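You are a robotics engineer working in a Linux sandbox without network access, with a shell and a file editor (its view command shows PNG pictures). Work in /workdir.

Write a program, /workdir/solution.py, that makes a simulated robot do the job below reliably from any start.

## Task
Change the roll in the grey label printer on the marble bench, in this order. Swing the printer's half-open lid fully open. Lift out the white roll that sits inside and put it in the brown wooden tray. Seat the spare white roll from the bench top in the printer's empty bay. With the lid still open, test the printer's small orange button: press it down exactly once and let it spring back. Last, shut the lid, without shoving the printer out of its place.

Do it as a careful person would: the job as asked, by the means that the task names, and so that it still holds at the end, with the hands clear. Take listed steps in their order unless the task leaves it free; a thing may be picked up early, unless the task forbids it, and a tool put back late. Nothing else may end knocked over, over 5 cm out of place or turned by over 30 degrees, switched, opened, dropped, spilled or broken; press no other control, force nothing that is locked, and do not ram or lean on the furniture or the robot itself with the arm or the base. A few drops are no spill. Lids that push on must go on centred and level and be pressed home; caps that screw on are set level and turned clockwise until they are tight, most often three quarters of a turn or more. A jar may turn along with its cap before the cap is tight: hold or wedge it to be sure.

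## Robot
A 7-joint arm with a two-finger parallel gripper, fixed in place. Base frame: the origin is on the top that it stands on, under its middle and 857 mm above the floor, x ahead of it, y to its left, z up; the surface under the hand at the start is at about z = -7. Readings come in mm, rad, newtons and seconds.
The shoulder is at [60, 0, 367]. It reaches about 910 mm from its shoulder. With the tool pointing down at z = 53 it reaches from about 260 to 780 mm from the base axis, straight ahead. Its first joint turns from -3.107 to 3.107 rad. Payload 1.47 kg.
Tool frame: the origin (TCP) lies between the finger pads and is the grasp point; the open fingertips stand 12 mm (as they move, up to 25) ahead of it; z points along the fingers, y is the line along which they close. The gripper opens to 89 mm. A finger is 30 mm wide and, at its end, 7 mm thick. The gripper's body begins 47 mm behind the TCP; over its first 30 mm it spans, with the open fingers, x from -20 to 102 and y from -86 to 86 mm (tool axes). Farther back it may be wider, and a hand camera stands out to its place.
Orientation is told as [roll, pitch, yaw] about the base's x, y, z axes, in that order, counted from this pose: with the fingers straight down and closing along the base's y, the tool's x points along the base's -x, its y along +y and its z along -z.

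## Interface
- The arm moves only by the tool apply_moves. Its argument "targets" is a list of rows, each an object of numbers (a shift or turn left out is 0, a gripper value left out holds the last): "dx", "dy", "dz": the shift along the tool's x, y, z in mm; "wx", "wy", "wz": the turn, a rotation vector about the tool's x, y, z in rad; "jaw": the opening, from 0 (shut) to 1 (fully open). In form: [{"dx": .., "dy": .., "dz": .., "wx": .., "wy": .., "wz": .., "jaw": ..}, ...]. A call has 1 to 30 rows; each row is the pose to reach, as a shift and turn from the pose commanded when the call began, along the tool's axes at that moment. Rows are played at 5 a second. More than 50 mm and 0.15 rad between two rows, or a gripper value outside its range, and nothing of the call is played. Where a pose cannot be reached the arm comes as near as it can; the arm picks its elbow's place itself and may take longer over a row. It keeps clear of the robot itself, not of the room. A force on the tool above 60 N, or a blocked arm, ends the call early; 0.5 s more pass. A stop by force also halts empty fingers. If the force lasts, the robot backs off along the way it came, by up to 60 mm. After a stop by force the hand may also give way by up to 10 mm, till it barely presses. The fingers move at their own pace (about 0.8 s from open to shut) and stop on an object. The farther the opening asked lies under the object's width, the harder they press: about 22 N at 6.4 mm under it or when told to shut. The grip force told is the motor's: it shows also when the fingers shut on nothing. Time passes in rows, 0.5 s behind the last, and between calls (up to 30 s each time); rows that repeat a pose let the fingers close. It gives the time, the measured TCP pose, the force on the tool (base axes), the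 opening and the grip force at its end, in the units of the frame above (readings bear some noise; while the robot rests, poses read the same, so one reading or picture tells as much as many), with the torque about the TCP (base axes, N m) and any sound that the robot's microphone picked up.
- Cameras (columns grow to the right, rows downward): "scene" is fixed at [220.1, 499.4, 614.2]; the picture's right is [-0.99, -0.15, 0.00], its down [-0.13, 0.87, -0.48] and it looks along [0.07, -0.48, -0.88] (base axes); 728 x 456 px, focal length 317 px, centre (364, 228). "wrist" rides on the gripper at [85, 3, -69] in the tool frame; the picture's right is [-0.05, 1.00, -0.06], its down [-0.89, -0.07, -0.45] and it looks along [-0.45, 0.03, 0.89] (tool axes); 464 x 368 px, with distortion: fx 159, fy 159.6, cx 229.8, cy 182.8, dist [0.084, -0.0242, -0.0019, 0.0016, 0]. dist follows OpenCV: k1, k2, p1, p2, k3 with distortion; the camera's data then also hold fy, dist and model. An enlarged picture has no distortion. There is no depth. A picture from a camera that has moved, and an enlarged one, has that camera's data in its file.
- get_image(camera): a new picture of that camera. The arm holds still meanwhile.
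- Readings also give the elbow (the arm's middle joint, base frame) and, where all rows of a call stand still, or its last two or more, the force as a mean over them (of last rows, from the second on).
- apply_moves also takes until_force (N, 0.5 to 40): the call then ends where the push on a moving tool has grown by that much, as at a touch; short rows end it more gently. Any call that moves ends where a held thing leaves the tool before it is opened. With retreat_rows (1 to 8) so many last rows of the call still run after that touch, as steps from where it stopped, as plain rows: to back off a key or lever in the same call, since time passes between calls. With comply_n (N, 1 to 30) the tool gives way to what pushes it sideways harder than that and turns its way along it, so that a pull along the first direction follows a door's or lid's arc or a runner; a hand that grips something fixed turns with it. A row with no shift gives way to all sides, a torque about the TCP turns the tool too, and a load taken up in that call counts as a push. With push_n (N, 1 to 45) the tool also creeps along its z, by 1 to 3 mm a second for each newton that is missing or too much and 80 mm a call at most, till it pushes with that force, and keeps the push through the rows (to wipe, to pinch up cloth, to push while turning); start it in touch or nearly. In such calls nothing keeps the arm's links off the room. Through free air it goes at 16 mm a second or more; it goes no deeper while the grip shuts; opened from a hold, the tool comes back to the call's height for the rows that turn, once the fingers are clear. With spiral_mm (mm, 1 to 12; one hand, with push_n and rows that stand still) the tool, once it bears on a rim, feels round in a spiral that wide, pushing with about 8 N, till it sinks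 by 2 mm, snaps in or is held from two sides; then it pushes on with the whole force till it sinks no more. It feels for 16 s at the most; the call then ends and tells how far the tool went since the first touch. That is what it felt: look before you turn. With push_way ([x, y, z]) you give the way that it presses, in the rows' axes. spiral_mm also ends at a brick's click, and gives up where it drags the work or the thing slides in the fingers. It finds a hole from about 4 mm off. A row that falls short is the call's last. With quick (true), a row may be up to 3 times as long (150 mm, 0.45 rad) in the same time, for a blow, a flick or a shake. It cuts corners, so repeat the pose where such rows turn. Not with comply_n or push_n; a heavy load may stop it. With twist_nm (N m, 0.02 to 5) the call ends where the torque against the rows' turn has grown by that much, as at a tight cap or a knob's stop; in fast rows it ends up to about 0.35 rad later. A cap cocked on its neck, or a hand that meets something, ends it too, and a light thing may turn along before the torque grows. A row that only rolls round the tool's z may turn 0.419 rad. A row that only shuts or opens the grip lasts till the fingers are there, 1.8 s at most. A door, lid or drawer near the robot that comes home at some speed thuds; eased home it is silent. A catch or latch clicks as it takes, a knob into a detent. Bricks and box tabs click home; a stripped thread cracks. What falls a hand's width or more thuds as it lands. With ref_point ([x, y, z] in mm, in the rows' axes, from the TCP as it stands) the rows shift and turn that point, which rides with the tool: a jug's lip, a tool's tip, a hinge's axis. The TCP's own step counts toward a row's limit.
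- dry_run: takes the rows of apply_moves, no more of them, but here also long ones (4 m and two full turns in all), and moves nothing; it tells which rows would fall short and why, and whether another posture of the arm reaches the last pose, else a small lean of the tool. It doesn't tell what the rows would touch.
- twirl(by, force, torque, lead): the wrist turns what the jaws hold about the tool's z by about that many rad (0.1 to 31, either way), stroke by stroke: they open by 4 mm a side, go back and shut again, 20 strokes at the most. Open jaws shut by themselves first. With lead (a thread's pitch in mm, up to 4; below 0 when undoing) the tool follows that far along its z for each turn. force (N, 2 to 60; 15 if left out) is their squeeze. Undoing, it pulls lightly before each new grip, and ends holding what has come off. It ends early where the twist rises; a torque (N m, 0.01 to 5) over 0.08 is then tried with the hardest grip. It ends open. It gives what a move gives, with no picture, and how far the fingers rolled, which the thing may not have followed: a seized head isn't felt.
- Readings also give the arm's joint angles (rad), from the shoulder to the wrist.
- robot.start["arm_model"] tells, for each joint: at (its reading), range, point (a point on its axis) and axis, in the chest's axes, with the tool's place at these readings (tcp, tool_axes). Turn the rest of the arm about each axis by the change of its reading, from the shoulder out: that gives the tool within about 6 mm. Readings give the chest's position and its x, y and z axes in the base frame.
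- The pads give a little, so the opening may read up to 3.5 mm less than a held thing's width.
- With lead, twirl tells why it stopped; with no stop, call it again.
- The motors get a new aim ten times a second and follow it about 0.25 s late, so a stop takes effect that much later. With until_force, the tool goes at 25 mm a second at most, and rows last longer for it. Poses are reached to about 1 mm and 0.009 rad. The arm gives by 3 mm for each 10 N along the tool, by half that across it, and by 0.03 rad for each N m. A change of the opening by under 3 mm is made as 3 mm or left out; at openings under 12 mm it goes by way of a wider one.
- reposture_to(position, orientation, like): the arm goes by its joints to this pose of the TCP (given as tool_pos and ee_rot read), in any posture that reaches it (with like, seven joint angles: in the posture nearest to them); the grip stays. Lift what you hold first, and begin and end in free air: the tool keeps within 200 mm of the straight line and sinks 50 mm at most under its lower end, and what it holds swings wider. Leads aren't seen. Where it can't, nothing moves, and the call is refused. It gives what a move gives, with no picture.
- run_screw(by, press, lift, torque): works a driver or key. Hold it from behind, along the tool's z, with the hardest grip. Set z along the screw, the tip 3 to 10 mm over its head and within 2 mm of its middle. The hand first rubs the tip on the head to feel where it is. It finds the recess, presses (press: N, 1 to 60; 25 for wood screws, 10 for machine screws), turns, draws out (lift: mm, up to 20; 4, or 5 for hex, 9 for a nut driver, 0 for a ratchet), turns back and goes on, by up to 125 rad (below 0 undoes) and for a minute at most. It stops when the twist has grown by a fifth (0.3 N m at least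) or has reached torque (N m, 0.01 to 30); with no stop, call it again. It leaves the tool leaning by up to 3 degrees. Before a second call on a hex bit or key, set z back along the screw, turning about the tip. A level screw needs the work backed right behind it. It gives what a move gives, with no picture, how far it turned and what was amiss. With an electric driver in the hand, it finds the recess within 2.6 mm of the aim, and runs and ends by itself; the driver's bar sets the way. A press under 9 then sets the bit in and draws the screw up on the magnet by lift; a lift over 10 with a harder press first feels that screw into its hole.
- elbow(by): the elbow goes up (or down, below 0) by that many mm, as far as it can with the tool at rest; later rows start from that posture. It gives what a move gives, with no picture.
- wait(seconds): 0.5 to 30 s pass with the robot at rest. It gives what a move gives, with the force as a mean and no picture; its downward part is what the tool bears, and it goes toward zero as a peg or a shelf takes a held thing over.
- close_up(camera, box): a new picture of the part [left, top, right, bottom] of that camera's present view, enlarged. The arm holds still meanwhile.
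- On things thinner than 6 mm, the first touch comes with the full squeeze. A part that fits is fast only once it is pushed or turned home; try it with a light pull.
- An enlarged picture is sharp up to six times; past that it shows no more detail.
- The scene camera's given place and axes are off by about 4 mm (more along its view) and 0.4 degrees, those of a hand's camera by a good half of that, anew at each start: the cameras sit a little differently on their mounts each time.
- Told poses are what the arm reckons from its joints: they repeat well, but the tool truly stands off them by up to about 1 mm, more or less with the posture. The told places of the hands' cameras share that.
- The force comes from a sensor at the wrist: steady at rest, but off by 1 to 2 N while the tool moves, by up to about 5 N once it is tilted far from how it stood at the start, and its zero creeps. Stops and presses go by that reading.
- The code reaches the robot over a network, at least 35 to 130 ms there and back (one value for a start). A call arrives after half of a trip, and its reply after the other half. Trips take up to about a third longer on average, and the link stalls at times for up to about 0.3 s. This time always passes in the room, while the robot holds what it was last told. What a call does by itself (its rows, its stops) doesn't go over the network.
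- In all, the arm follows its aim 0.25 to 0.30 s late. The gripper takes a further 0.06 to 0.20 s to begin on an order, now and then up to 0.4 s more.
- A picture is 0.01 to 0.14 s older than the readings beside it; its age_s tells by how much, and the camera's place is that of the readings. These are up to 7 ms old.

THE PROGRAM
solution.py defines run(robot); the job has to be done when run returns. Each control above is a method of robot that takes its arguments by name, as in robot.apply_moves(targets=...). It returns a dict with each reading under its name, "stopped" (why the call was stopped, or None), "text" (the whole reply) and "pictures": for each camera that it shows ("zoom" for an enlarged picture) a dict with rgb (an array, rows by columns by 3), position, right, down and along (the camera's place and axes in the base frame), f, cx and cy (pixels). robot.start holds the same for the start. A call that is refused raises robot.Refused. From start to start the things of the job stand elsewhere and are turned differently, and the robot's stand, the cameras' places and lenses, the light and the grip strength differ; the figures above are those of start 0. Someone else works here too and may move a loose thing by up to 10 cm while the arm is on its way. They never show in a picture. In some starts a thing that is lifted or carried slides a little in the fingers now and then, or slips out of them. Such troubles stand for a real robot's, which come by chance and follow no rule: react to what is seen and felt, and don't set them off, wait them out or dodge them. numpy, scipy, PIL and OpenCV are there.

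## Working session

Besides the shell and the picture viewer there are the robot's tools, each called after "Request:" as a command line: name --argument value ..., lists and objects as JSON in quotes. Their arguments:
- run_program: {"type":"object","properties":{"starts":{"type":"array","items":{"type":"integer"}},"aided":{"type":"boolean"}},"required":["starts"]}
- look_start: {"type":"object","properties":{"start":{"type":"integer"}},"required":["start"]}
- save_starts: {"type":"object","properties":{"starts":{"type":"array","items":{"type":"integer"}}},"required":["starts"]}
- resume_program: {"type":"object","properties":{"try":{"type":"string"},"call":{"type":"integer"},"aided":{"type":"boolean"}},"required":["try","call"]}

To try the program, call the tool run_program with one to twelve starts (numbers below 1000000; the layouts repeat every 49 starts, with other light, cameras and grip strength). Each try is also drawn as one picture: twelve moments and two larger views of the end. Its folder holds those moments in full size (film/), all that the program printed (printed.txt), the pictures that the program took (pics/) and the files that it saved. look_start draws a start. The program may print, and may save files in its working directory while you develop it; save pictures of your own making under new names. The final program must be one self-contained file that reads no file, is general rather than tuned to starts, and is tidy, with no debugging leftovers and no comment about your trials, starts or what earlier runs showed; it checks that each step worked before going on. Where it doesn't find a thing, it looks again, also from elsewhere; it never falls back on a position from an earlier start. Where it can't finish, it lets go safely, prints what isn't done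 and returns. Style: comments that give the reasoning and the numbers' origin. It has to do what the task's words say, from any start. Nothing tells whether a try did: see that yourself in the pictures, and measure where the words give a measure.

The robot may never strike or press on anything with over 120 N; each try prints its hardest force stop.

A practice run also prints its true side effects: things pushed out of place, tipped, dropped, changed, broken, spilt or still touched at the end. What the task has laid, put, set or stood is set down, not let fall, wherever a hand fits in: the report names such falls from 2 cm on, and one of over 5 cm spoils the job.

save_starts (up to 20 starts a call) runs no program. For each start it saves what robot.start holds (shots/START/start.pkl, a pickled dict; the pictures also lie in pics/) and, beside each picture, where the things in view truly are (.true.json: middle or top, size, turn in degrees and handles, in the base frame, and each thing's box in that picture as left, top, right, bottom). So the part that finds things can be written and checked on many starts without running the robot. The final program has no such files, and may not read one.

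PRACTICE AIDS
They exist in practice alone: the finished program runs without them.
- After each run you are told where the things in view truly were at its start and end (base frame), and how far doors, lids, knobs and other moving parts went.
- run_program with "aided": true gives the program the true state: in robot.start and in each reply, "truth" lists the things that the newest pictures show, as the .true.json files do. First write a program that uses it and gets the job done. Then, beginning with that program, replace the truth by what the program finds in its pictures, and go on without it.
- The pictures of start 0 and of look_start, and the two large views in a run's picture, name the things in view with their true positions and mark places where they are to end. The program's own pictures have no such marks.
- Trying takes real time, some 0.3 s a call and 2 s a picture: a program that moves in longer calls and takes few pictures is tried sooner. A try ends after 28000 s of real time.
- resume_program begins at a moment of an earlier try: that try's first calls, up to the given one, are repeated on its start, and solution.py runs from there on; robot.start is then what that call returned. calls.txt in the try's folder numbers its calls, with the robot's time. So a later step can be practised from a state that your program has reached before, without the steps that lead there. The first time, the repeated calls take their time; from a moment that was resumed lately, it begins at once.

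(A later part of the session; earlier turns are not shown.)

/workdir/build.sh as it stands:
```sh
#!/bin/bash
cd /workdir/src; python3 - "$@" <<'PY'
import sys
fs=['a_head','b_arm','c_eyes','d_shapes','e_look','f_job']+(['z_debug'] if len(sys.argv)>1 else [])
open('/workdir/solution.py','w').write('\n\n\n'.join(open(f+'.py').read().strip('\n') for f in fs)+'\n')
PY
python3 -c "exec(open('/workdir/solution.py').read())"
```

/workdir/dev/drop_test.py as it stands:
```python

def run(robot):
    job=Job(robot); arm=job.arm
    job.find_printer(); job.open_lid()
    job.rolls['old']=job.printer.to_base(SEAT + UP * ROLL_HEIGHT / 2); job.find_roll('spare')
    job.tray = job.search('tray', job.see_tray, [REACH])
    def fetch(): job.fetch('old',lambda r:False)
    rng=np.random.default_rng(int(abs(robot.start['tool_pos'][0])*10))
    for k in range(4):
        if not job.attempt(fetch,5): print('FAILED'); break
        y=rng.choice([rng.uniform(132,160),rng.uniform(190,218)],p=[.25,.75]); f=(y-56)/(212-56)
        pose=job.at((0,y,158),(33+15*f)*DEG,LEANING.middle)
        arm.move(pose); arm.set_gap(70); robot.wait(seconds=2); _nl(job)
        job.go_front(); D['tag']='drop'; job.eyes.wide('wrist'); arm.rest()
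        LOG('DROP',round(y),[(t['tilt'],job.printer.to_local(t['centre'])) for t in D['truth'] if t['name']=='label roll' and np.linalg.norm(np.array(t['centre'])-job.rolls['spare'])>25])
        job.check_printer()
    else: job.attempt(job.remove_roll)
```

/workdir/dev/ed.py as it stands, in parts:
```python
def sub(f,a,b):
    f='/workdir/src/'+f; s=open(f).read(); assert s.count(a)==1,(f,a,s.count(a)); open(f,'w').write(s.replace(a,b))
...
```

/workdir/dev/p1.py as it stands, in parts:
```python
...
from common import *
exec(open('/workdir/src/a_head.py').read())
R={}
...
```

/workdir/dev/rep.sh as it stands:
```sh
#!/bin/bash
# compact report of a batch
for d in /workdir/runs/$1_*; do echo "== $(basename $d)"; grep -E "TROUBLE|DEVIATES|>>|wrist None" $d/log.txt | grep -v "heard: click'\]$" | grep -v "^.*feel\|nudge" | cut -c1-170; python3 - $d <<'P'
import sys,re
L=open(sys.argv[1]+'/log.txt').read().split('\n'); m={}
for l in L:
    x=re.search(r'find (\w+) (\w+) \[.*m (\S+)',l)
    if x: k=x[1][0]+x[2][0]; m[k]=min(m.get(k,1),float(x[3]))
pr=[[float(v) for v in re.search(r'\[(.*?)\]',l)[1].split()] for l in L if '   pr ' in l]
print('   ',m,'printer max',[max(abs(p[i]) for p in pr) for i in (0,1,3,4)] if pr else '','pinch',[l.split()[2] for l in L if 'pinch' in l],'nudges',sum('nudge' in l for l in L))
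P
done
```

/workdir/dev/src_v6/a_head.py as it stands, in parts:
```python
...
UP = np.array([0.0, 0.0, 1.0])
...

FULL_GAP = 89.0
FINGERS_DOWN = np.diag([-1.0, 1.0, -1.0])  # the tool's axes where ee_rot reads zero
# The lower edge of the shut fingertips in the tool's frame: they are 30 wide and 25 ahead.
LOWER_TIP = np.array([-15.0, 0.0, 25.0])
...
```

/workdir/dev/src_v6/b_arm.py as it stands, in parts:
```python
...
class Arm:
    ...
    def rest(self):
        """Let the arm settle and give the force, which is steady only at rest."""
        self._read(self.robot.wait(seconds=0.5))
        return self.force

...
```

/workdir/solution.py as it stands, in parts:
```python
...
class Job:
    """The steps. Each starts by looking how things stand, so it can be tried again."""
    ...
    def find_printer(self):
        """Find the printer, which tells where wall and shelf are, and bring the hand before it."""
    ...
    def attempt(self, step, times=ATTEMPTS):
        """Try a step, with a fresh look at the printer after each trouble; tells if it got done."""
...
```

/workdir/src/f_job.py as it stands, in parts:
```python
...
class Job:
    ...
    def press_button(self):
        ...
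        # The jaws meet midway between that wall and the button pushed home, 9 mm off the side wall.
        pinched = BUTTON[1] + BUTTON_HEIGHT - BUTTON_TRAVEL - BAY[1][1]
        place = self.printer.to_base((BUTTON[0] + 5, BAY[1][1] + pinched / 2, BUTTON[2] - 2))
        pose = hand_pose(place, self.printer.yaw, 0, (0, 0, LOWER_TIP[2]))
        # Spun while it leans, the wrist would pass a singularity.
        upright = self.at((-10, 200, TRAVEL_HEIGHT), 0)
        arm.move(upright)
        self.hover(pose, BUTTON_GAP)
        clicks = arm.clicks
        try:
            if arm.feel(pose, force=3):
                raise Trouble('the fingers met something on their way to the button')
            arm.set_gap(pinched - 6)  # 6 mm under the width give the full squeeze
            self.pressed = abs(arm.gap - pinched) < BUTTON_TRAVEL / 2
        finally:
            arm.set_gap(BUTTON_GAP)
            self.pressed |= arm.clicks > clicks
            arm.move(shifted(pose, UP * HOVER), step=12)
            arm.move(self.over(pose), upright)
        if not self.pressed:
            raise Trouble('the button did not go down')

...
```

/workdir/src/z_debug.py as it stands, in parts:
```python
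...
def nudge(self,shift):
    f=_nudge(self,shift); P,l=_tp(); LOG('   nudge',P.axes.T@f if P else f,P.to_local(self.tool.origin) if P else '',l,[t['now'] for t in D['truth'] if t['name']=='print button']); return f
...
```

```bash
cd /workdir; cut -c1-170 runs/045_start222/log.txt | sed -n '/STEP seat_spare/,/STEP press_button/p'; echo; cut -c1-150 runs/045_start213/log.txt | grep " pr "; grep " pr " runs/044_start207/log.txt | cut -c1-120
```

```text
100.4 STEP seat_spare 
107.5 find roll scene [191.7 292.8  22.2] m 0.95 err [-0.3  2.8 -0.8] 3s
113.9    tr roll [172. 236.  23.] 0; gap 78.1
113.9    over [array([187.9, 295.4,  54.9, -34.2,  33. ]), array([187.9, 295.4,  54.9, -34.2,  33. ])] [ 1.6  0.3 -0.1  2.5 -0.7  0.8  2.7]
115.0    tr roll [158. 202.  23.] 0; gap 78.1
116.3 find roll wrist None m 0.10 err  2s
116.3 TROUBLE the spare roll is not where it was [-188.7  407.2  101.9] [ 1.6  0.2 -0.1  2.5 -0.7  0.8  2.7]
124.3 find printer wrist [620.  173.9  -2.5   0.9   1.8] m 0.83 err [ -0.1  -0.   -0.5  -0.   -0.6 105. ] 3s
124.3 STEP seat_spare 
128.5 find roll scene None m 0.09 err  2s
130.9 find roll wrist None m 0.00 err  2s
133.6 find roll scene [158.4 206.8  22.6] m 0.84 err [ 0.4  4.8 -0.4] 3s
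141.1    over [array([186.9, 219.8,  49.8,  24.6, -20. ]), array([159.6, 207.3,  49.8,  24.6, -20. ])] [ 1.6  0.1 -0.6  2.7  0.4  0.7  0.2]
143.7 find roll wrist [158.  202.1  22.3] m 0.90 err [ 0.   0.1 -0.7] 3s
148.4    feel False [ 0.2 -0.1 -0.3] [0.3 0.1 0.4] 105.0
150.1    tr held [ 8.  0. 25.] 0; gap 60.1
167.7    over [array([312.1, 227.4,  49.7, -17.7, -20. ])] [ 1.   0.3 -0.4  2.5  0.6  0.7  0.4]
171.1    feel True [0.2 0.3 9.7] [-0.1  0.   0.4] 105.0
172.4    tr roll [310. 228.  23.] 0; gap 78.1
181.8 find roll scene None m 0.20 err  2s
184.2 find roll wrist None m 0.07 err  2s
186.7 find roll scene None m 0.07 err  2s
189.2 find roll wrist None m 0.00 err  2s
192.2 find roll scene None m 0.22 err  2s
195.1 find roll wrist None m 0.16 err  2s
201.6 find roll scene [309.1 231.4  22.5] m 0.97 err [-0.9  3.4 -0.5] 2s
211.5    over [array([305.5, 234.2,  55.3, -37.1,  33. ]), array([305.5, 234.2,  55.3, -37.1,  33. ])] [ 1.3  0.2 -0.2  2.6 -1.   0.6  2.6]
214.1 find roll wrist [311.2 227.5  23.3] m 0.91 err [ 1.2 -0.5  0.3] 2s
217.2    feel False [ 0.5 -0.2  0.5] [ 0.7 -1.1 -0.3] 105.0
219.4    tr held [-15.  -0.  30.] 0; gap 60.1
228.8 find printer wrist [619.7 174.   -2.5   0.9   1.8] m 0.82 err [ -0.2   0.3  -0.5   0.   -0.4 105. ] 4s
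236.9    feel True [-0.1  0.1 10.6] [ 0.6 -0.7  0.1] 105.0
243.9 find roll wrist [576.7 210.5  49. ] m 0.96 err [ 0.7 -0.5 -0. ] 2s
243.9 STEP press_button 

  0.0    pr [ 0.   0.   0.   0.  51.3] gap 88.8 [0. 0. 0.]
 27.3    pr [ 1.3 -1.5  0.   0.8 77.8] gap 30.0 [-1.6  1.7  2.7]
 37.7    pr [  1.3  -1.5   0.    0.8 105. ] gap 30.0 [-0.7  0.9  3.8]
267.3    pr [ 2.1 -0.8  0.   0.8 71.4] gap 30.0 [-0.1 -0.3  4.3]
278.0    pr [ 2.1 -0.8  0.   0.8 35.9] gap 30.0 [1.1 0.7 2.4]
293.6    pr [ 2.1 -0.8  0.   0.8  4.4] gap 0.0 [ 0.5 -0.4  0.4]
296.2    pr [ 2.1 -0.8  0.   0.8  2.7] gap 0.0 [0.2 0.1 0.8]
307.1    pr [ 4.1 -3.1  0.   0.8  2. ] gap 0.0 [-4.   2.7 18.4]
312.6    pr [ 5.5 -3.2  0.   0.8  1.7] gap 0.0 [-6.9  4.4 30.1]
316.2    pr [ 5.5 -3.2  0.   0.8 -0. ] gap 0.0 [-7.8  5.2 30.9]
  0.0    pr [ 0.   0.   0.   0.  38.2] gap 88.8 [0. 0. 0.]
 30.8    pr [ 2.2 -2.1  0.   0.  70.7] gap 30.0 [0.6 1.8 1.8]
 42.1    pr [  0.8  -2.1   0.   -0.8 105. ] gap 30.0 [0.7 0.4 5.8]
169.6    pr [  0.7  -0.7   0.   -0.8 105. ] gap 29.2 [-0.3 -0.   0.7]
202.8    pr [ 1.4 -1.4  0.  -0.8 70.5] gap 30.0 [-0.1 -0.3  4.1]
214.8    pr [ 1.5 -2.8  0.  -0.8 35.4] gap 30.0 [-0.5 -0.6  1.2]
233.2    pr [ 1.5 -2.8  0.  -0.8  4.4] gap 0.0 [-0.3  0.3  0.2]
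236.1    pr [ 1.5 -2.8  0.  -0.8  2.6] gap 0.0 [-0.6  1.1  1.2]
246.3    pr [ 2.9 -2.8  0.  -0.8  2.1] gap 0.0 [-4.7  3.  18.8]
250.4    pr [ 4.3 -4.2  0.  -0.8  1.9] gap 0.0 [-5.2  3.4 24.9]
256.5    pr [ 5.8 -5.5  0.  -0.8  0.6] gap 0.0 [-4.9  2.9 31.6]
261.2    pr [ 4.3 -2.7  0.   0.8 -0. ] gap 0.0 [-0.2  1.  -0.4]
```

```bash
cd /workdir; cp -r src dev/src_v7; cd dev; python3 - <<'E'
from ed import *
sub('f_job.py', '''        clicks = arm.clicks
        for _ in range(26):
            latched = arm.clicks > clicks  # one step more then takes it home
            if np.linalg.norm(arm.nudge(-2 * UP)) > 53 or latched:
                break
''', '''        clicks, unloaded = arm.clicks, arm.rest()
        for _ in range(26):
            latched = arm.clicks > clicks  # one step more then takes it home
            # Under load the arm bends aside and would take the printer along, so the aim yields.
            aside = np.clip(ARM_GIVE * (arm.force - unloaded), -1, 1) * (1, 1, 0)
            if np.linalg.norm(arm.nudge(aside - 2 * UP)) > 53 or latched:
                break
''')
sub('a_head.py', '''FULL_GAP = 89.0
''', '''FULL_GAP = 89.0
ARM_GIVE = 0.3                             # mm for each newton, from the robot's description
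''')
E
cd /workdir; bash build.sh debug; for d in runs/04[45]_*; do echo -n "$(basename $d) "; grep -c nudge $d/log.txt; done | sort -k2 -n | tail -6; for d in runs/0[23]*; do [ -f $d/log.txt ] && echo "$(basename $d) $(grep -c nudge $d/log.txt)"; done | sort -k2 -n | tail -8
```

```text
044_start100 11
045_start222 11
044_start207 13
044_start213 13
045_start213 13
045_start216 13
023_start23 14
023_start28 14
031_start64 14
032_start64 14
021_start7 15
022_start1 16
021_start2 91
021_start1 121
```

```bash
cd /workdir; cat >> solution.py <<'E'

def run(robot):
    job=Job(robot)
    job.find_printer(); print(job.attempt(job.shut_lid,2))
E
```

```text
(no output)
```

Request:
run_program --starts '[207,213,216,23,28,64,7,1]' --aided true

```text
start 207: the program ran to its end; ended at 68 s after 59 calls; force stops 0; side effects: none; picture: runs/046_start207/film.png
truly, at the start (base frame, mm): label printer lid middle [593.0, 82.0, 134.0], turned to 38.2 degrees (shut 0.0, open 105.0); label roll middle [583.0, 93.0, 43.0], turned -136.0 degrees; amenity tray top [487.0, 456.0, -2.0], turned 149.0 degrees; label roll middle [278.0, 406.0, 17.0], turned -131.0 degrees; print button middle [503.0, 124.0, 67.0], slid to -0.0 (shut 0.0, open 3.0); toothpaste tube middle [498.0, -169.0, 526.0], turned -135.0 degrees; toothpaste tube middle [447.0, -219.0, 526.0], turned -124.0 degrees; hand cream tube middle [395.0, -264.0, 526.0], turned -140.0 degrees; toothpaste tube middle [490.0, -260.0, 526.0], turned -135.0 degrees; hand cream tube middle [439.0, -308.0, 526.0], turned -119.0 degrees; mini lotion bottle middle [805.0, 133.0, 515.0], turned -160.0 degrees; label printer middle [555.0, 122.0, 42.0], turned -136.0 degrees; mini shampoo bottle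 middle [331.0, -91.0, 35.0], turned -137.0 degrees; hand cream tube middle [388.0, -356.0, 526.0], turned -151.0 degrees; mini lotion bottle middle [854.0, 80.0, 515.0], turned -139.0 degrees
truly, at the end (base frame, mm): label printer lid middle [581.0, 93.0, 100.0], turned to -0.0 degrees (shut 0.0, open 105.0); amenity tray top [487.0, 456.0, -2.0], turned 149.0 degrees; label roll middle [278.0, 406.0, 17.0], turned -131.0 degrees; print button middle [502.0, 124.0, 67.0], slid to -0.0 (shut 0.0, open 3.0); label printer middle [554.0, 121.0, 42.0], turned -136.0 degrees; amenity tray middle [487.0, 456.0, 4.0], turned 149.0 degrees; wrapped jasmine soap middle [249.0, 18.0, 0.0], turned -77.0 degrees; label printer cord middle [701.0, -6.0, 39.0]; mini shampoo bottle middle [331.0, -91.0, 35.0], turned -137.0 degrees; toothbrush charger middle [799.0, 149.0, 22.0], turned -136.0 degrees; label printer plug middle [761.0, -80.0, 162.0], turned -136.0 degrees; spares drawer middle [278.0, 253.0, -188.0], slid to 0.0 (shut 0.0, open 336.0); steriliser box start button middle [836.0, 335.0, 26.0], slid to -0.0 (shut 0.0, open 3.0); toothbrush charger plug middle [877.0, 30.0, 162.0], turned -136.0 degrees
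truly, parts that move: label printer lid turns from 0 (shut) to 105 (open) degrees: 38.2 at the start, 0 to 38.2 on the way, -0 at the end; print button slides from 0 (shut) to 3 (open) mm: -0 at the start, -0 to -0 on the way, -0 at the end; spares drawer slides from 0 (shut) to 336 (open) mm: 0 at the start, 0 to 0 on the way, 0 at the end; steriliser box start button slides from 0 (shut) to 3 (open) mm: -0 at the start, -0 to -0 on the way, -0 at the end
True

start 213: the program ran to its end; ended at 77 s after 72 calls; force stops 0; side effects: none; picture: runs/046_start213/film.png
truly, at the start (base frame, mm): label printer lid middle [648.0, 122.0, 141.0], turned to 51.3 degrees (shut 0.0, open 105.0); label roll middle [629.0, 139.0, 42.0], turned -131.0 degrees; amenity tray top [587.0, 577.0, -3.0], turned 52.0 degrees; label roll middle [333.0, 339.0, 16.0], turned 56.0 degrees; print button middle [546.0, 163.0, 66.0], slid to -0.0 (shut 0.0, open 3.0)
truly, at the end (base frame, mm): label printer lid middle [628.0, 140.0, 99.0], turned to -0.0 degrees (shut 0.0, open 105.0); amenity tray top [587.0, 577.0, -3.0], turned 52.0 degrees; label roll middle [333.0, 339.0, 16.0], turned 56.0 degrees; print button middle [546.0, 164.0, 66.0], slid to -0.0 (shut 0.0, open 3.0); label printer middle [598.0, 166.0, 41.0], turned -131.0 degrees; wrapped jasmine soap middle [354.0, 7.0, 0.0], turned 69.0 degrees; label printer cord middle [755.0, 52.0, 38.0]; toothbrush charger middle [838.0, 215.0, 21.0], turned -131.0 degrees; amenity tray middle [587.0, 577.0, 3.0], turned 52.0 degrees; label printer plug middle [822.0, -17.0, 161.0], turned -131.0 degrees; spares drawer middle [310.0, 271.0, -188.0], slid to 0.0 (shut 0.0, open 336.0); steriliser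 box start button middle [858.0, 403.0, 25.0], slid to -0.0 (shut 0.0, open 3.0); mini shampoo bottle middle [377.0, -138.0, 33.0], turned 162.0 degrees; toothbrush charger plug middle [927.0, 104.0, 161.0], turned -131.0 degrees
truly, parts that move: label printer lid turns from 0 (shut) to 105 (open) degrees: 51.3 at the start, -0 to 51.3 on the way, -0 at the end; print button slides from 0 (shut) to 3 (open) mm: -0 at the start, -0 to -0 on the way, -0 at the end; spares drawer slides from 0 (shut) to 336 (open) mm: 0 at the start, 0 to 0 on the way, 0 at the end; steriliser box start button slides from 0 (shut) to 3 (open) mm: -0 at the start, -0 to -0 on the way, -0 at the end
True

start 216: the program ran to its end; ended at 66 s after 61 calls; force stops 0; side effects: none; picture: runs/046_start216/film.png
truly, at the start (base frame, mm): label printer lid middle [613.0, 72.0, 139.0], turned to 39.8 degrees (shut 0.0, open 105.0); label roll middle [602.0, 84.0, 47.0], turned -137.0 degrees; amenity tray top [418.0, 368.0, 2.0], turned 173.0 degrees; label roll middle [344.0, 112.0, 21.0], turned 67.0 degrees; toothpaste tube middle [560.0, -130.0, 532.0], turned -157.0 degrees; toothpaste tube middle [460.0, -225.0, 532.0], turned -125.0 degrees; toothpaste tube middle [605.0, -174.0, 532.0], turned -149.0 degrees; hand cream tube middle [407.0, -270.0, 532.0], turned -141.0 degrees; toothpaste tube middle [503.0, -267.0, 532.0], turned -136.0 degrees; hand cream tube middle [450.0, -314.0, 532.0], turned -120.0 degrees; hand cream tube middle [399.0, -361.0, 532.0], turned -152.0 degrees; hand cream tube middle [306.0, -363.0, 532.0], turned -153.0 degrees; mini shampoo bottle middle [364.0, -104.0, 38.0], turned -136.0 degrees; hand cream tube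 middle [350.0, -409.0, 532.0], turned -124.0 degrees; wrapped jasmine soap middle [325.0, -22.0, 4.0], turned 97.0 degrees; mini lotion bottle middle [824.0, 120.0, 518.0], turned -162.0 degrees
truly, at the end (base frame, mm): label printer lid middle [601.0, 85.0, 104.0], turned to -0.0 degrees (shut 0.0, open 105.0); amenity tray top [418.0, 368.0, 2.0], turned 173.0 degrees; label roll middle [344.0, 112.0, 21.0], turned 67.0 degrees; print button middle [522.0, 117.0, 71.0], slid to -0.0 (shut 0.0, open 3.0); label printer middle [575.0, 113.0, 46.0], turned -137.0 degrees; amenity tray middle [418.0, 368.0, 9.0], turned 173.0 degrees; wrapped jasmine soap middle [325.0, -22.0, 4.0], turned 97.0 degrees; label printer cord middle [718.0, -17.0, 42.0]; mini shampoo bottle middle [364.0, -104.0, 38.0], turned -136.0 degrees; toothbrush charger middle [818.0, 136.0, 26.0], turned -137.0 degrees; label printer plug middle [777.0, -92.0, 166.0], turned -137.0 degrees; spares drawer middle [300.0, 250.0, -184.0], slid to 0.0 (shut 0.0, open 336.0); steriliser box start button middle [859.0, 322.0, 30.0], slid to -0.0 (shut 0.0, open 3.0); toothbrush charger plug middle [895.0, 16.0, 166.0], turned -137.0 degrees
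truly, parts that move: label printer lid turns from 0 (shut) to 105 (open) degrees: 39.8 at the start, -0 to 39.8 on the way, -0 at the end; print button slides from 0 (shut) to 3 (open) mm: -0 at the start, -0 to -0 on the way, -0 at the end; spares drawer slides from 0 (shut) to 336 (open) mm: 0 at the start, 0 to 0 on the way, 0 at the end; steriliser box start button slides from 0 (shut) to 3 (open) mm: -0 at the start, -0 to -0 on the way, -0 at the end
True

start 23: the program ran to its end; ended at 87 s after 78 calls; force stops 0; side effects: none; picture: runs/046_start23/film.png
truly, at the start (base frame, mm): label printer lid middle [607.0, 128.0, 141.0], turned to 49.3 degrees (shut 0.0, open 105.0); label roll middle [589.0, 143.0, 42.0], turned -131.0 degrees; amenity tray top [543.0, 609.0, -2.0], turned -102.0 degrees; label roll middle [331.0, 517.0, 16.0], turned -179.0 degrees; print button middle [506.0, 168.0, 66.0], slid to -0.0 (shut 0.0, open 3.0); toothpaste tube middle [569.0, -73.0, 526.0], turned -151.0 degrees; hand cream tube middle [432.0, -228.0, 526.0], turned -135.0 degrees; wrapped jasmine soap middle [274.0, 48.0, 0.0], turned -74.0 degrees; label printer middle [559.0, 170.0, 41.0], turned -131.0 degrees; mini shampoo bottle middle [319.0, -91.0, 33.0], turned -143.0 degrees
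truly, at the end (base frame, mm): label printer lid middle [588.0, 144.0, 99.0], turned to -0.0 degrees (shut 0.0, open 105.0); amenity tray top [543.0, 609.0, -2.0], turned -102.0 degrees; label roll middle [331.0, 517.0, 16.0], turned -179.0 degrees; print button middle [506.0, 169.0, 66.0], slid to -0.0 (shut 0.0, open 3.0); label printer middle [559.0, 170.0, 41.0], turned -132.0 degrees; wrapped jasmine soap middle [274.0, 48.0, 0.0], turned -74.0 degrees; label printer cord middle [715.0, 55.0, 38.0]; toothbrush charger middle [799.0, 218.0, 22.0], turned -131.0 degrees; mini shampoo bottle middle [319.0, -91.0, 33.0], turned -143.0 degrees; label printer plug middle [781.0, -13.0, 161.0], turned -131.0 degrees; amenity tray middle [543.0, 609.0, 4.0], turned -102.0 degrees; spares drawer middle [271.0, 277.0, -188.0], slid to 0.0 (shut 0.0, open 336.0); steriliser box start button middle [820.0, 407.0, 26.0], slid to -0.0 (shut 0.0, open 3.0); toothbrush charger plug middle [887.0, 107.0, 161.0], turned -131.0 degrees
truly, parts that move: label printer lid turns from 0 (shut) to 105 (open) degrees: 49.3 at the start, -0 to 49.3 on the way, -0 at the end; print button slides from 0 (shut) to 3 (open) mm: -0 at the start, -0 to -0 on the way, -0 at the end; spares drawer slides from 0 (shut) to 336 (open) mm: 0 at the start, 0 to 0 on the way, 0 at the end; steriliser box start button slides from 0 (shut) to 3 (open) mm: -0 at the start, -0 to -0 on the way, -0 at the end
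True

start 28: the program ran to its end; ended at 86 s after 76 calls; force stops 0; side effects: none; picture: runs/046_start28/film.png
truly, at the start (base frame, mm): label printer lid middle [582.0, 77.0, 143.0], turned to 47.8 degrees (shut 0.0, open 105.0); label roll middle [567.0, 93.0, 45.0], turned -136.0 degrees; amenity tray top [438.0, 446.0, 0.0], turned 145.0 degrees; label roll middle [274.0, 324.0, 19.0], turned 130.0 degrees; print button middle [487.0, 125.0, 69.0], slid to -0.0 (shut 0.0, open 3.0); toothpaste tube middle [528.0, -121.0, 535.0], turned -156.0 degrees; toothpaste tube middle [520.0, -211.0, 535.0], turned -134.0 degrees; toothpaste tube middle [574.0, -165.0, 535.0], turned -148.0 degrees; mini shampoo bottle middle [291.0, -114.0, 38.0], turned 173.0 degrees; label printer plug middle [745.0, -79.0, 164.0], turned -136.0 degrees; label printer middle [539.0, 122.0, 44.0], turned -136.0 degrees; wrapped jasmine soap middle [202.0, -44.0, 3.0], turned -161.0 degrees; rechargeable battery middle [200.0, -146.0, 19.0], turned -136.0 degrees; battery charger contact cover middle [321.0, -315.0, 72.0], turned to -0.0 degrees (shut 0.0, open 105.0); battery charger plug middle [398.0, -411.0, 164.0], turned -136.0 degrees; label printer cord middle [685.0, -5.0, 41.0]
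truly, at the end (base frame, mm): label printer lid middle [567.0, 95.0, 103.0], turned to -0.0 degrees (shut 0.0, open 105.0); amenity tray top [438.0, 446.0, 0.0], turned 145.0 degrees; label roll middle [274.0, 324.0, 19.0], turned 130.0 degrees; print button middle [488.0, 126.0, 69.0], slid to -0.0 (shut 0.0, open 3.0); label printer middle [540.0, 123.0, 44.0], turned -137.0 degrees; amenity tray middle [438.0, 446.0, 6.0], turned 145.0 degrees; label printer cord middle [685.0, -5.0, 41.0]; toothbrush charger middle [782.0, 150.0, 25.0], turned -136.0 degrees; mini shampoo bottle middle [291.0, -114.0, 38.0], turned 173.0 degrees; wrapped jasmine soap middle [202.0, -44.0, 3.0], turned -161.0 degrees; label printer plug middle [745.0, -79.0, 164.0], turned -136.0 degrees; spares drawer middle [262.0, 254.0, -185.0], slid to 0.0 (shut 0.0, open 336.0); steriliser box start button middle [819.0, 336.0, 29.0], slid to -0.0 (shut 0.0, open 3.0); toothbrush charger plug middle [861.0, 31.0, 164.0], turned -136.0 degrees
truly, parts that move: label printer lid turns from 0 (shut) to 105 (open) degrees: 47.8 at the start, -0 to 47.8 on the way, -0 at the end; print button slides from 0 (shut) to 3 (open) mm: -0 at the start, -0 to -0 on the way, -0 at the end; battery charger contact cover turns from 0 (shut) to 105 (open) degrees: -0 at the start, -0 to -0 on the way, -0 at the end; spares drawer slides from 0 (shut) to 336 (open) mm: 0 at the start, 0 to 0 on the way, 0 at the end; steriliser box start button slides from 0 (shut) to 3 (open) mm: -0 at the start, -0 to -0 on the way, -0 at the end
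True

start 64: the program ran to its end; ended at 91 s after 78 calls; force stops 0; side effects: none; picture: runs/046_start64/film.png
truly, at the start (base frame, mm): label printer lid middle [615.0, 59.0, 138.0], turned to 45.0 degrees (shut 0.0, open 105.0); label roll middle [602.0, 74.0, 42.0], turned -141.0 degrees; amenity tray top [627.0, 345.0, -3.0], turned 122.0 degrees; label roll middle [236.0, 220.0, 16.0], turned -50.0 degrees; hand cream tube middle [388.0, -268.0, 524.0], turned -144.0 degrees; toothpaste tube middle [443.0, -226.0, 524.0], turned -128.0 degrees; toothpaste tube middle [499.0, -180.0, 524.0], turned -139.0 degrees; hand cream tube middle [429.0, -315.0, 524.0], turned -123.0 degrees; hand cream tube middle [282.0, -355.0, 524.0], turned -156.0 degrees; toothpaste tube middle [484.0, -271.0, 524.0], turned -140.0 degrees; toothpaste tube middle [548.0, -137.0, 524.0], turned -160.0 degrees; toothpaste tube middle [534.0, -226.0, 524.0], turned -138.0 degrees; hand cream tube middle [323.0, -404.0, 524.0], turned -127.0 degrees; sun cream tube middle [232.0, -401.0, 524.0], turned -142.0 degrees; toothpaste tube middle [591.0, -184.0, 524.0], turned -152.0 degrees; sun cream tube middle [270.0, -445.0, 524.0], turned -157.0 degrees
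truly, at the end (base frame, mm): label printer lid middle [602.0, 75.0, 100.0], turned to -0.0 degrees (shut 0.0, open 105.0); amenity tray top [627.0, 345.0, -3.0], turned 122.0 degrees; label roll middle [236.0, 220.0, 16.0], turned -50.0 degrees; print button middle [525.0, 112.0, 66.0], slid to -0.0 (shut 0.0, open 3.0); label printer middle [577.0, 105.0, 41.0], turned -141.0 degrees; amenity tray middle [627.0, 345.0, 3.0], turned 122.0 degrees; wrapped jasmine soap middle [249.0, 21.0, 1.0], turned -122.0 degrees; label printer cord middle [713.0, -33.0, 38.0]; mini shampoo bottle middle [337.0, -86.0, 30.0], turned -131.0 degrees; toothbrush charger middle [821.0, 115.0, 22.0], turned -141.0 degrees; label printer plug middle [767.0, -111.0, 161.0], turned -141.0 degrees; spares drawer middle [310.0, 256.0, -188.0], slid to -0.0 (shut 0.0, open 336.0); steriliser box start button middle [872.0, 297.0, 26.0], slid to -0.0 (shut 0.0, open 3.0); toothbrush middle [822.0, 429.0, -1.0], turned -142.0 degrees; toothbrush charger plug middle [891.0, -9.0, 161.0], turned -141.0 degrees
truly, parts that move: label printer lid turns from 0 (shut) to 105 (open) degrees: 45 at the start, -0 to 45 on the way, -0 at the end; print button slides from 0 (shut) to 3 (open) mm: -0 at the start, -0 to -0 on the way, -0 at the end; spares drawer slides from 0 (shut) to 336 (open) mm: -0 at the start, -0 to -0 on the way, -0 at the end; steriliser box start button slides from 0 (shut) to 3 (open) mm: -0 at the start, -0 to -0 on the way, -0 at the end
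True

start 7: the program ran to its end; ended at 73 s after 68 calls; force stops 0; side effects: none; picture: runs/046_start7/film.png
truly, at the start (base frame, mm): label printer lid middle [607.0, 62.0, 146.0], turned to 45.0 degrees (shut 0.0, open 105.0); label roll middle [593.0, 76.0, 50.0], turned -137.0 degrees; amenity tray top [489.0, 363.0, 5.0], turned 5.0 degrees; label roll middle [370.0, 26.0, 24.0], turned 133.0 degrees; print button middle [513.0, 109.0, 74.0], slid to -0.0 (shut 0.0, open 3.0); toothpaste tube middle [598.0, -182.0, 535.0], turned -148.0 degrees; toothpaste tube middle [544.0, -227.0, 535.0], turned -134.0 degrees; hand cream tube middle [402.0, -279.0, 535.0], turned -140.0 degrees; mini shampoo bottle middle [301.0, -135.0, 38.0], turned -121.0 degrees; label printer middle [566.0, 106.0, 49.0], turned -137.0 degrees; wrapped jasmine soap middle [236.0, -52.0, 8.0], turned -154.0 degrees; rechargeable battery middle [225.0, -159.0, 24.0], turned -137.0 degrees; hand cream tube middle [395.0, -370.0, 535.0], turned -151.0 degrees; label printer plug middle [770.0, -98.0, 169.0], turned -137.0 degrees; hand cream tube middle [302.0, -373.0, 535.0], turned -153.0 degrees
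truly, at the end (base frame, mm): label printer lid middle [593.0, 78.0, 107.0], turned to -0.0 degrees (shut 0.0, open 105.0); amenity tray top [489.0, 363.0, 5.0], turned 5.0 degrees; label roll middle [370.0, 26.0, 24.0], turned 133.0 degrees; print button middle [514.0, 110.0, 74.0], slid to -0.0 (shut 0.0, open 3.0); label printer middle [567.0, 106.0, 49.0], turned -137.0 degrees; amenity tray middle [489.0, 363.0, 12.0], turned 5.0 degrees; label printer cord middle [711.0, -23.0, 46.0]; wrapped jasmine soap middle [236.0, -52.0, 8.0], turned -154.0 degrees; toothbrush charger middle [809.0, 131.0, 29.0], turned -137.0 degrees; mini shampoo bottle middle [301.0, -135.0, 38.0], turned -121.0 degrees; label printer plug middle [770.0, -98.0, 169.0], turned -137.0 degrees; spares drawer middle [289.0, 239.0, -180.0], slid to 0.0 (shut 0.0, open 336.0); steriliser box start button middle [848.0, 317.0, 33.0], slid to -0.0 (shut 0.0, open 3.0); toothbrush charger plug middle [887.0, 12.0, 169.0], turned -137.0 degrees
truly, parts that move: label printer lid turns from 0 (shut) to 105 (open) degrees: 45 at the start, -0 to 45 on the way, -0 at the end; print button slides from 0 (shut) to 3 (open) mm: -0 at the start, -0 to -0 on the way, -0 at the end; spares drawer slides from 0 (shut) to 336 (open) mm: 0 at the start, 0 to 0 on the way, 0 at the end; steriliser box start button slides from 0 (shut) to 3 (open) mm: -0 at the start, -0 to -0 on the way, -0 at the end
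True

start 1: the program ran to its end; ended at 62 s after 65 calls; force stops 0; side effects: none; picture: runs/046_start1/film.png
truly, at the start (base frame, mm): label printer lid middle [544.0, -353.0, 139.0], turned to 37.2 degrees (shut 0.0, open 105.0); label roll middle [543.0, -338.0, 48.0], turned -177.0 degrees; amenity tray top [884.0, 5.0, 3.0], turned -170.0 degrees; label roll middle [416.0, -174.0, 22.0], turned -155.0 degrees; toothpaste tube middle [375.0, -476.0, 531.0], turned 164.0 degrees; toothpaste tube middle [309.0, -481.0, 531.0], turned -176.0 degrees; toothpaste tube middle [237.0, -486.0, 531.0], turned -165.0 degrees; hand cream tube middle [168.0, -486.0, 531.0], turned 179.0 degrees; toothpaste tube middle [381.0, -539.0, 531.0], turned 171.0 degrees; toothpaste tube middle [310.0, -539.0, 531.0], turned -174.0 degrees; toothpaste tube middle [243.0, -545.0, 531.0], turned -176.0 degrees
truly, at the end (base frame, mm): label printer lid middle [543.0, -337.0, 105.0], turned to -0.0 degrees (shut 0.0, open 105.0); amenity tray top [884.0, 5.0, 3.0], turned -170.0 degrees; label roll middle [416.0, -174.0, 22.0], turned -155.0 degrees; print button middle [504.0, -262.0, 72.0], slid to -0.0 (shut 0.0, open 3.0); label printer middle [541.0, -298.0, 47.0], turned -177.0 degrees; wrapped jasmine soap middle [236.0, -217.0, 6.0], turned -152.0 degrees; label printer cord middle [569.0, -490.0, 44.0]; toothbrush charger middle [744.0, -436.0, 28.0], turned -177.0 degrees; mini shampoo bottle middle [188.0, -339.0, 39.0], turned 162.0 degrees; label printer plug middle [566.0, -585.0, 167.0], turned -177.0 degrees; spares drawer middle [417.0, -18.0, -182.0], slid to 0.0 (shut 0.0, open 336.0); toothbrush middle [909.0, -196.0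, 5.0], turned 176.0 degrees; steriliser box start button middle [893.0, -319.0, 31.0], slid to -0.0 (shut 0.0, open 3.0); amenity tray middle [884.0, 5.0, 9.0], turned -170.0 degrees; toothbrush charger plug middle [726.0, -577.0, 167.0], turned -177.0 degrees
truly, parts that move: label printer lid turns from 0 (shut) to 105 (open) degrees: 37.2 at the start, -0 to 37.2 on the way, -0 at the end; print button slides from 0 (shut) to 3 (open) mm: -0 at the start, -0 to -0 on the way, -0 at the end; spares drawer slides from 0 (shut) to 336 (open) mm: 0 at the start, 0 to 0 on the way, 0 at the end; steriliser box start button slides from 0 (shut) to 3 (open) mm: -0 at the start, -0 to -0 on the way, -0 at the end
True
```

```bash
cd /workdir; bash dev/rep.sh 046 | cut -c1-200; for s in 207 23 64; do grep -E "nudge|click" runs/046_start$s/log.txt | tail -7 | cut -c1-110; echo; done
```

```text
== 046_start1
    {'ps': 0.82, 'pw': 0.76} printer max [0.0, 0.0, 0.0, 37.2] pinch [] nudges 17
== 046_start207
    {'ps': 0.8, 'pw': 0.81} printer max [0.0, 0.0, 0.0, 38.2] pinch [] nudges 14
== 046_start213
    {'ps': 0.89, 'pw': 0.78} printer max [0.0, 0.0, 0.0, 51.3] pinch [] nudges 13
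== 046_start216
    {'ps': 0.81, 'pw': 0.81} printer max [0.0, 0.0, 0.0, 39.8] pinch [] nudges 14
== 046_start23
    {'ps': 0.89, 'pw': 0.82} printer max [0.0, 0.0, 0.0, 49.3] pinch [] nudges 16
== 046_start28
    {'ps': 0.94, 'pw': 0.83} printer max [0.7, 0.7, 0.8, 47.8] pinch [] nudges 14
== 046_start64
    {'ps': 0.94, 'pw': 0.78} printer max [0.0, 0.0, 0.4, 45.0] pinch [] nudges 15
== 046_start7
    {'ps': 0.84, 'pw': 0.81} printer max [0.7, 0.7, 0.0, 45.0] pinch [] nudges 11
 51.4    nudge [-3.5  1.7 25.2] [  0.5 121.  143.1] 1.9 [-0.0]
 53.4    nudge [-2.8  0.7 28.3] [  0.6 121.2 143. ] 1.8 [-0.0]
 55.4    nudge [-2.7  1.  32. ] [  0.5 121.2 142.7] 1.7 [-0.0]
 57.5    nudge [-2.7  1.4 36. ] [  0.5 121.2 142.5] 1.6 [-0.0]
 58.4    >> ['heard: click']
 59.5    nudge [-1.2  0.9 32.3] [  0.4 121.4 139.1] 0.0 [-0.0]
 61.5    nudge [-0.4 -0.5 35. ] [  0.2 121.5 139. ] -0.0 [-0.0]

 71.4    nudge [-1.9  0.9 29. ] [  0.3 121.4 143.1] 1.8 [-0.0]
 73.3    nudge [-2.7  1.3 31.4] [  0.4 121.1 143. ] 1.8 [-0.0]
 75.2    nudge [-2.4  0.1 34.6] [  0.2 121.1 142.7] 1.7 [-0.0]
 77.1    nudge [-2.3  0.3 38.1] [  0.2 121.1 142.5] 1.6 [-0.0]
 77.9    >> ['heard: click']
 79.0    nudge [-1.3  0.3 35.6] [  0.3 121.6 139.4] -0.0 [-0.0]
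 80.9    nudge [-2.   1.7 40.2] [  0.3 121.7 139.4] -0.0 [-0.0]

 72.4    nudge [-3.4  0.7 28.4] [ -0.8 121.2 142.2] 1.9 [-0.0]
 74.5    nudge [-4.3  1.  30.8] [ -0.8 121.2 142.1] 1.8 [-0.0]
 76.5    nudge [-4.5  1.5 34.6] [ -0.9 121.3 141.8] 1.7 [-0.0]
 78.5    nudge [-3.9  0.2 38.2] [ -1.  121.1 141.8] 1.6 [-0.0]
 79.3    >> ['heard: click']
 80.5    nudge [-1.4 -0.1 34.9] [ -1.  121.5 138.4] -0.0 [-0.0]
 82.5    nudge [-2.3 -0.1 37.6] [ -1.  121.5 138.4] -0.0 [-0.0]
```

```bash
cd /workdir; bash build.sh debug; cat dev/drop_test.py >> solution.py
```

```text
(no output)
```

Request:
run_program --starts '[148,155,150,157]' --aided true

```text
start 148: the program ran to its end; ended at 676 s after 790 calls; force stops 0; side effects: label roll tipped; label roll was dropped, not set down; picture: runs/047_start148/film.png
truly, at the start (base frame, mm): label printer lid middle [544.0, -353.0, 139.0], turned to 37.2 degrees (shut 0.0, open 105.0); label roll middle [543.0, -338.0, 48.0], turned -177.0 degrees; amenity tray top [884.0, 5.0, 3.0], turned -170.0 degrees; label roll middle [416.0, -174.0, 22.0], turned -155.0 degrees; print button middle [504.0, -262.0, 72.0], slid to -0.0 (shut 0.0, open 3.0)
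truly, at the end (base frame, mm): label printer lid middle [547.0, -417.0, 153.0], turned to 105.0 degrees (shut 0.0, open 105.0); label roll middle [304.0, -4.0, 27.0], turned -31.0 degrees; amenity tray top [884.0, 5.0, 3.0], turned -170.0 degrees; label roll middle [416.0, -174.0, 22.0], turned -155.0 degrees; print button middle [504.0, -264.0, 72.0], slid to -0.0 (shut 0.0, open 3.0); amenity tray middle [884.0, 5.0, 9.0], turned -170.0 degrees; label printer middle [542.0, -301.0, 47.0], turned -177.0 degrees; toothbrush middle [909.0, -196.0, 5.0], turned 176.0 degrees; toothbrush middle [948.0, -137.0, 5.0], turned -176.0 degrees
truly, parts that move: label printer lid turns from 0 (shut) to 105 (open) degrees: 37.2 at the start, 37.2 to 105 on the way, 105 at the end; print button slides from 0 (shut) to 3 (open) mm: -0 at the start, -0 to -0 on the way, -0 at the end; spares drawer slides from 0 (shut) to 336 (open) mm: 0 at the start, 0 to 0 on the way, 0 at the end; steriliser box start button slides from 0 (shut) to 3 (open) mm: -0 at the start, -0 to -0 on the way, -0 at the end; steriliser box lid turns from 0 (shut) to 105 (open) degrees: -0 at the start, -0 to -0 on the way, -0 at the end
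fetch: the old roll is not in sight
fetch: the old roll is not in sight
fetch: the old roll is not in sight
fetch: the old roll is not in sight
fetch: the old roll is not in sight
FAILED

start 155: the program ran to its end; ended at 367 s after 364 calls; force stops 0; side effects: label roll tipped; label roll was dropped, not set down; picture: runs/047_start155/film.png
truly, at the start (base frame, mm): label printer lid middle [588.0, 22.0, 148.0], turned to 53.1 degrees (shut 0.0, open 105.0); label roll middle [571.0, 42.0, 48.0], turned -139.0 degrees; amenity tray top [590.0, 513.0, 2.0], turned -160.0 degrees; label roll middle [345.0, 34.0, 22.0], turned 131.0 degrees; print button middle [492.0, 77.0, 72.0], slid to -0.0 (shut 0.0, open 3.0); label printer middle [545.0, 72.0, 47.0], turned -139.0 degrees; wrapped jasmine soap middle [204.0, -74.0, 5.0], turned -145.0 degrees; label printer plug middle [741.0, -139.0, 167.0], turned -139.0 degrees; label printer cord middle [684.0, -62.0, 43.0]
truly, at the end (base frame, mm): label printer lid middle [621.0, -18.0, 152.0], turned to 105.0 degrees (shut 0.0, open 105.0); label roll middle [404.0, 178.0, 27.0], turned -51.0 degrees; amenity tray top [590.0, 513.0, 2.0], turned -160.0 degrees; label roll middle [345.0, 34.0, 22.0], turned 131.0 degrees; print button middle [493.0, 77.0, 72.0], slid to -0.0 (shut 0.0, open 3.0); label printer middle [546.0, 71.0, 47.0], turned -140.0 degrees; spares drawer middle [274.0, 216.0, -183.0], slid to 0.0 (shut 0.0, open 336.0); wrapped jasmine soap middle [204.0, -74.0, 5.0], turned -145.0 degrees; amenity tray middle [590.0, 513.0, 9.0], turned -160.0 degrees; toothbrush charger middle [789.0, 88.0, 27.0], turned -139.0 degrees; mini shampoo bottle middle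 [242.0, -190.0, 39.0], turned -130.0 degrees; rechargeable battery middle [194.0, -180.0, 21.0], turned -139.0 degrees; steriliser box start button middle [835.0, 272.0, 31.0], slid to -0.0 (shut 0.0, open 3.0)
truly, parts that move: label printer lid turns from 0 (shut) to 105 (open) degrees: 53.1 at the start, 53.1 to 105 on the way, 105 at the end; print button slides from 0 (shut) to 3 (open) mm: -0 at the start, -0 to -0 on the way, -0 at the end; spares drawer slides from 0 (shut) to 336 (open) mm: 0 at the start, 0 to 0 on the way, 0 at the end; steriliser box start button slides from 0 (shut) to 3 (open) mm: -0 at the start, -0 to -0 on the way, -0 at the end; steriliser box lid turns from 0 (shut) to 105 (open) degrees: -0 at the start, -0 to -0 on the way, -0 at the end
fetch: the old roll is not where it was
fetch: the old roll is not where it was
fetch: the old roll is not where it was
fetch: the old roll is not where it was
fetch: the old roll is not where it was
FAILED

start 150: the program ran to its end; ended at 824 s after 837 calls; force stops 0; side effects: label roll tipped; label roll was dropped, not set down; picture: runs/047_start150/film.png
truly, at the start (base frame, mm): label printer lid middle [631.0, 97.0, 151.0], turned to 51.4 degrees (shut 0.0, open 105.0); label roll middle [613.0, 114.0, 51.0], turned -133.0 degrees; amenity tray top [620.0, 348.0, 7.0], turned -38.0 degrees; label roll middle [173.0, 316.0, 25.0], turned -8.0 degrees; print button middle [531.0, 142.0, 75.0], slid to -0.0 (shut 0.0, open 3.0)
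truly, at the end (base frame, mm): label printer lid middle [672.0, 62.0, 156.0], turned to 104.8 degrees (shut 0.0, open 105.0); label roll middle [483.0, 281.0, 30.0], turned 55.0 degrees; amenity tray top [606.0, 329.0, 7.0], turned -35.0 degrees; label roll middle [173.0, 316.0, 25.0], turned -8.0 degrees; print button middle [533.0, 140.0, 75.0], slid to -0.0 (shut 0.0, open 3.0); amenity tray middle [606.0, 329.0, 14.0], turned -35.0 degrees; label printer middle [586.0, 141.0, 50.0], turned -132.0 degrees; spares drawer middle [300.0, 258.0, -179.0], slid to 0.0 (shut 0.0, open 336.0); wrapped jasmine soap middle [322.0, 13.0, 9.0], turned -120.0 degrees; toothbrush middle [766.0, 539.0, 8.0], turned -132.0 degrees; toothbrush middle [793.0, 502.0, 8.0], turned -128.0 degrees; toothbrush charger middle [825.0, 182.0, 31.0], turned -133.0 degrees; label printer cord middle [738.0, 23.0, 47.0]; comb middle [826.0, 449.0, 3.0], turned -124.0 degrees; steriliser box start button middle [852.0, 370.0, 34.0], slid to -0.0 (shut 0.0, open 3.0); mini shampoo bottle middle [377.0, -93.0, 40.0], turned -125.0 degrees
truly, parts that move: label printer lid turns from 0 (shut) to 105 (open) degrees: 51.4 at the start, 51.4 to 104.8 on the way, 104.8 at the end; print button slides from 0 (shut) to 3 (open) mm: -0 at the start, -0 to -0 on the way, -0 at the end; spares drawer slides from 0 (shut) to 336 (open) mm: 0 at the start, 0 to 0 on the way, 0 at the end; steriliser box start button slides from 0 (shut) to 3 (open) mm: -0 at the start, -0 to -0 on the way, -0 at the end
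fetch: stopped in row 7: the held thing left the tool; the commanded pose is now the measured one
fetch: stopped in row 7: the held thing left the tool; the commanded pose is now the measured one
fetch: stopped in row 6: the held thing left the tool; the commanded pose is now the measured one
fetch: stopped in row 13: the held thing left the tool; the commanded pose is now the measured one
remove_roll: the fingers met something on their way to the roll
remove_roll: the fingers missed the roll
remove_roll: the fingers missed the roll
remove_roll: the fingers missed the roll
remove_roll: the fingers missed the roll
remove_roll: the fingers missed the roll
remove_roll: the fingers missed the roll
remove_roll: the fingers missed the roll
remove_roll: the fingers missed the roll
remove_roll: the fingers missed the roll

start 157: the program ran to its end; ended at 660 s after 753 calls; force stops 0; side effects: label roll tipped; label roll was dropped, not set down; picture: runs/047_start157/film.png
truly, at the start (base frame, mm): label printer lid middle [590.0, 88.0, 142.0], turned to 39.8 degrees (shut 0.0, open 105.0); label roll middle [579.0, 100.0, 50.0], turned -139.0 degrees; amenity tray top [582.0, 557.0, 4.0], turned -142.0 degrees; label roll middle [189.0, 220.0, 24.0], turned 157.0 degrees; print button middle [500.0, 136.0, 74.0], slid to -0.0 (shut 0.0, open 3.0)
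truly, at the end (base frame, mm): label printer lid middle [631.0, 42.0, 154.0], turned to 105.0 degrees (shut 0.0, open 105.0); label roll middle [349.0, 270.0, 29.0], turned -88.0 degrees; amenity tray top [582.0, 557.0, 4.0], turned -142.0 degrees; label roll middle [189.0, 220.0, 24.0], turned 157.0 degrees; print button middle [501.0, 134.0, 74.0], slid to -0.0 (shut 0.0, open 3.0); amenity tray middle [582.0, 557.0, 11.0], turned -142.0 degrees; label printer middle [553.0, 129.0, 49.0], turned -139.0 degrees; toothbrush middle [773.0, 508.0, 7.0], turned -138.0 degrees; toothbrush middle [803.0, 474.0, 7.0], turned -140.0 degrees
truly, parts that move: label printer lid turns from 0 (shut) to 105 (open) degrees: 39.8 at the start, 39.8 to 105 on the way, 105 at the end; print button slides from 0 (shut) to 3 (open) mm: -0 at the start, -0 to -0 on the way, -0 at the end; spares drawer slides from 0 (shut) to 336 (open) mm: 0 at the start, 0 to 0 on the way, 0 at the end; steriliser box start button slides from 0 (shut) to 3 (open) mm: -0 at the start, -0 to -0 on the way, -0 at the end; steriliser box lid turns from 0 (shut) to 105 (open) degrees: -0 at the start, -0 to -0 on the way, -0 at the end
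fetch: the old roll is not as it seemed from afar
fetch: stopped in row 13: the held thing left the tool; the commanded pose is now the measured one
fetch: the old roll is not in sight
fetch: the old roll is not in sight
fetch: the old roll is not in sight
fetch: the old roll is not in sight
FAILED
```

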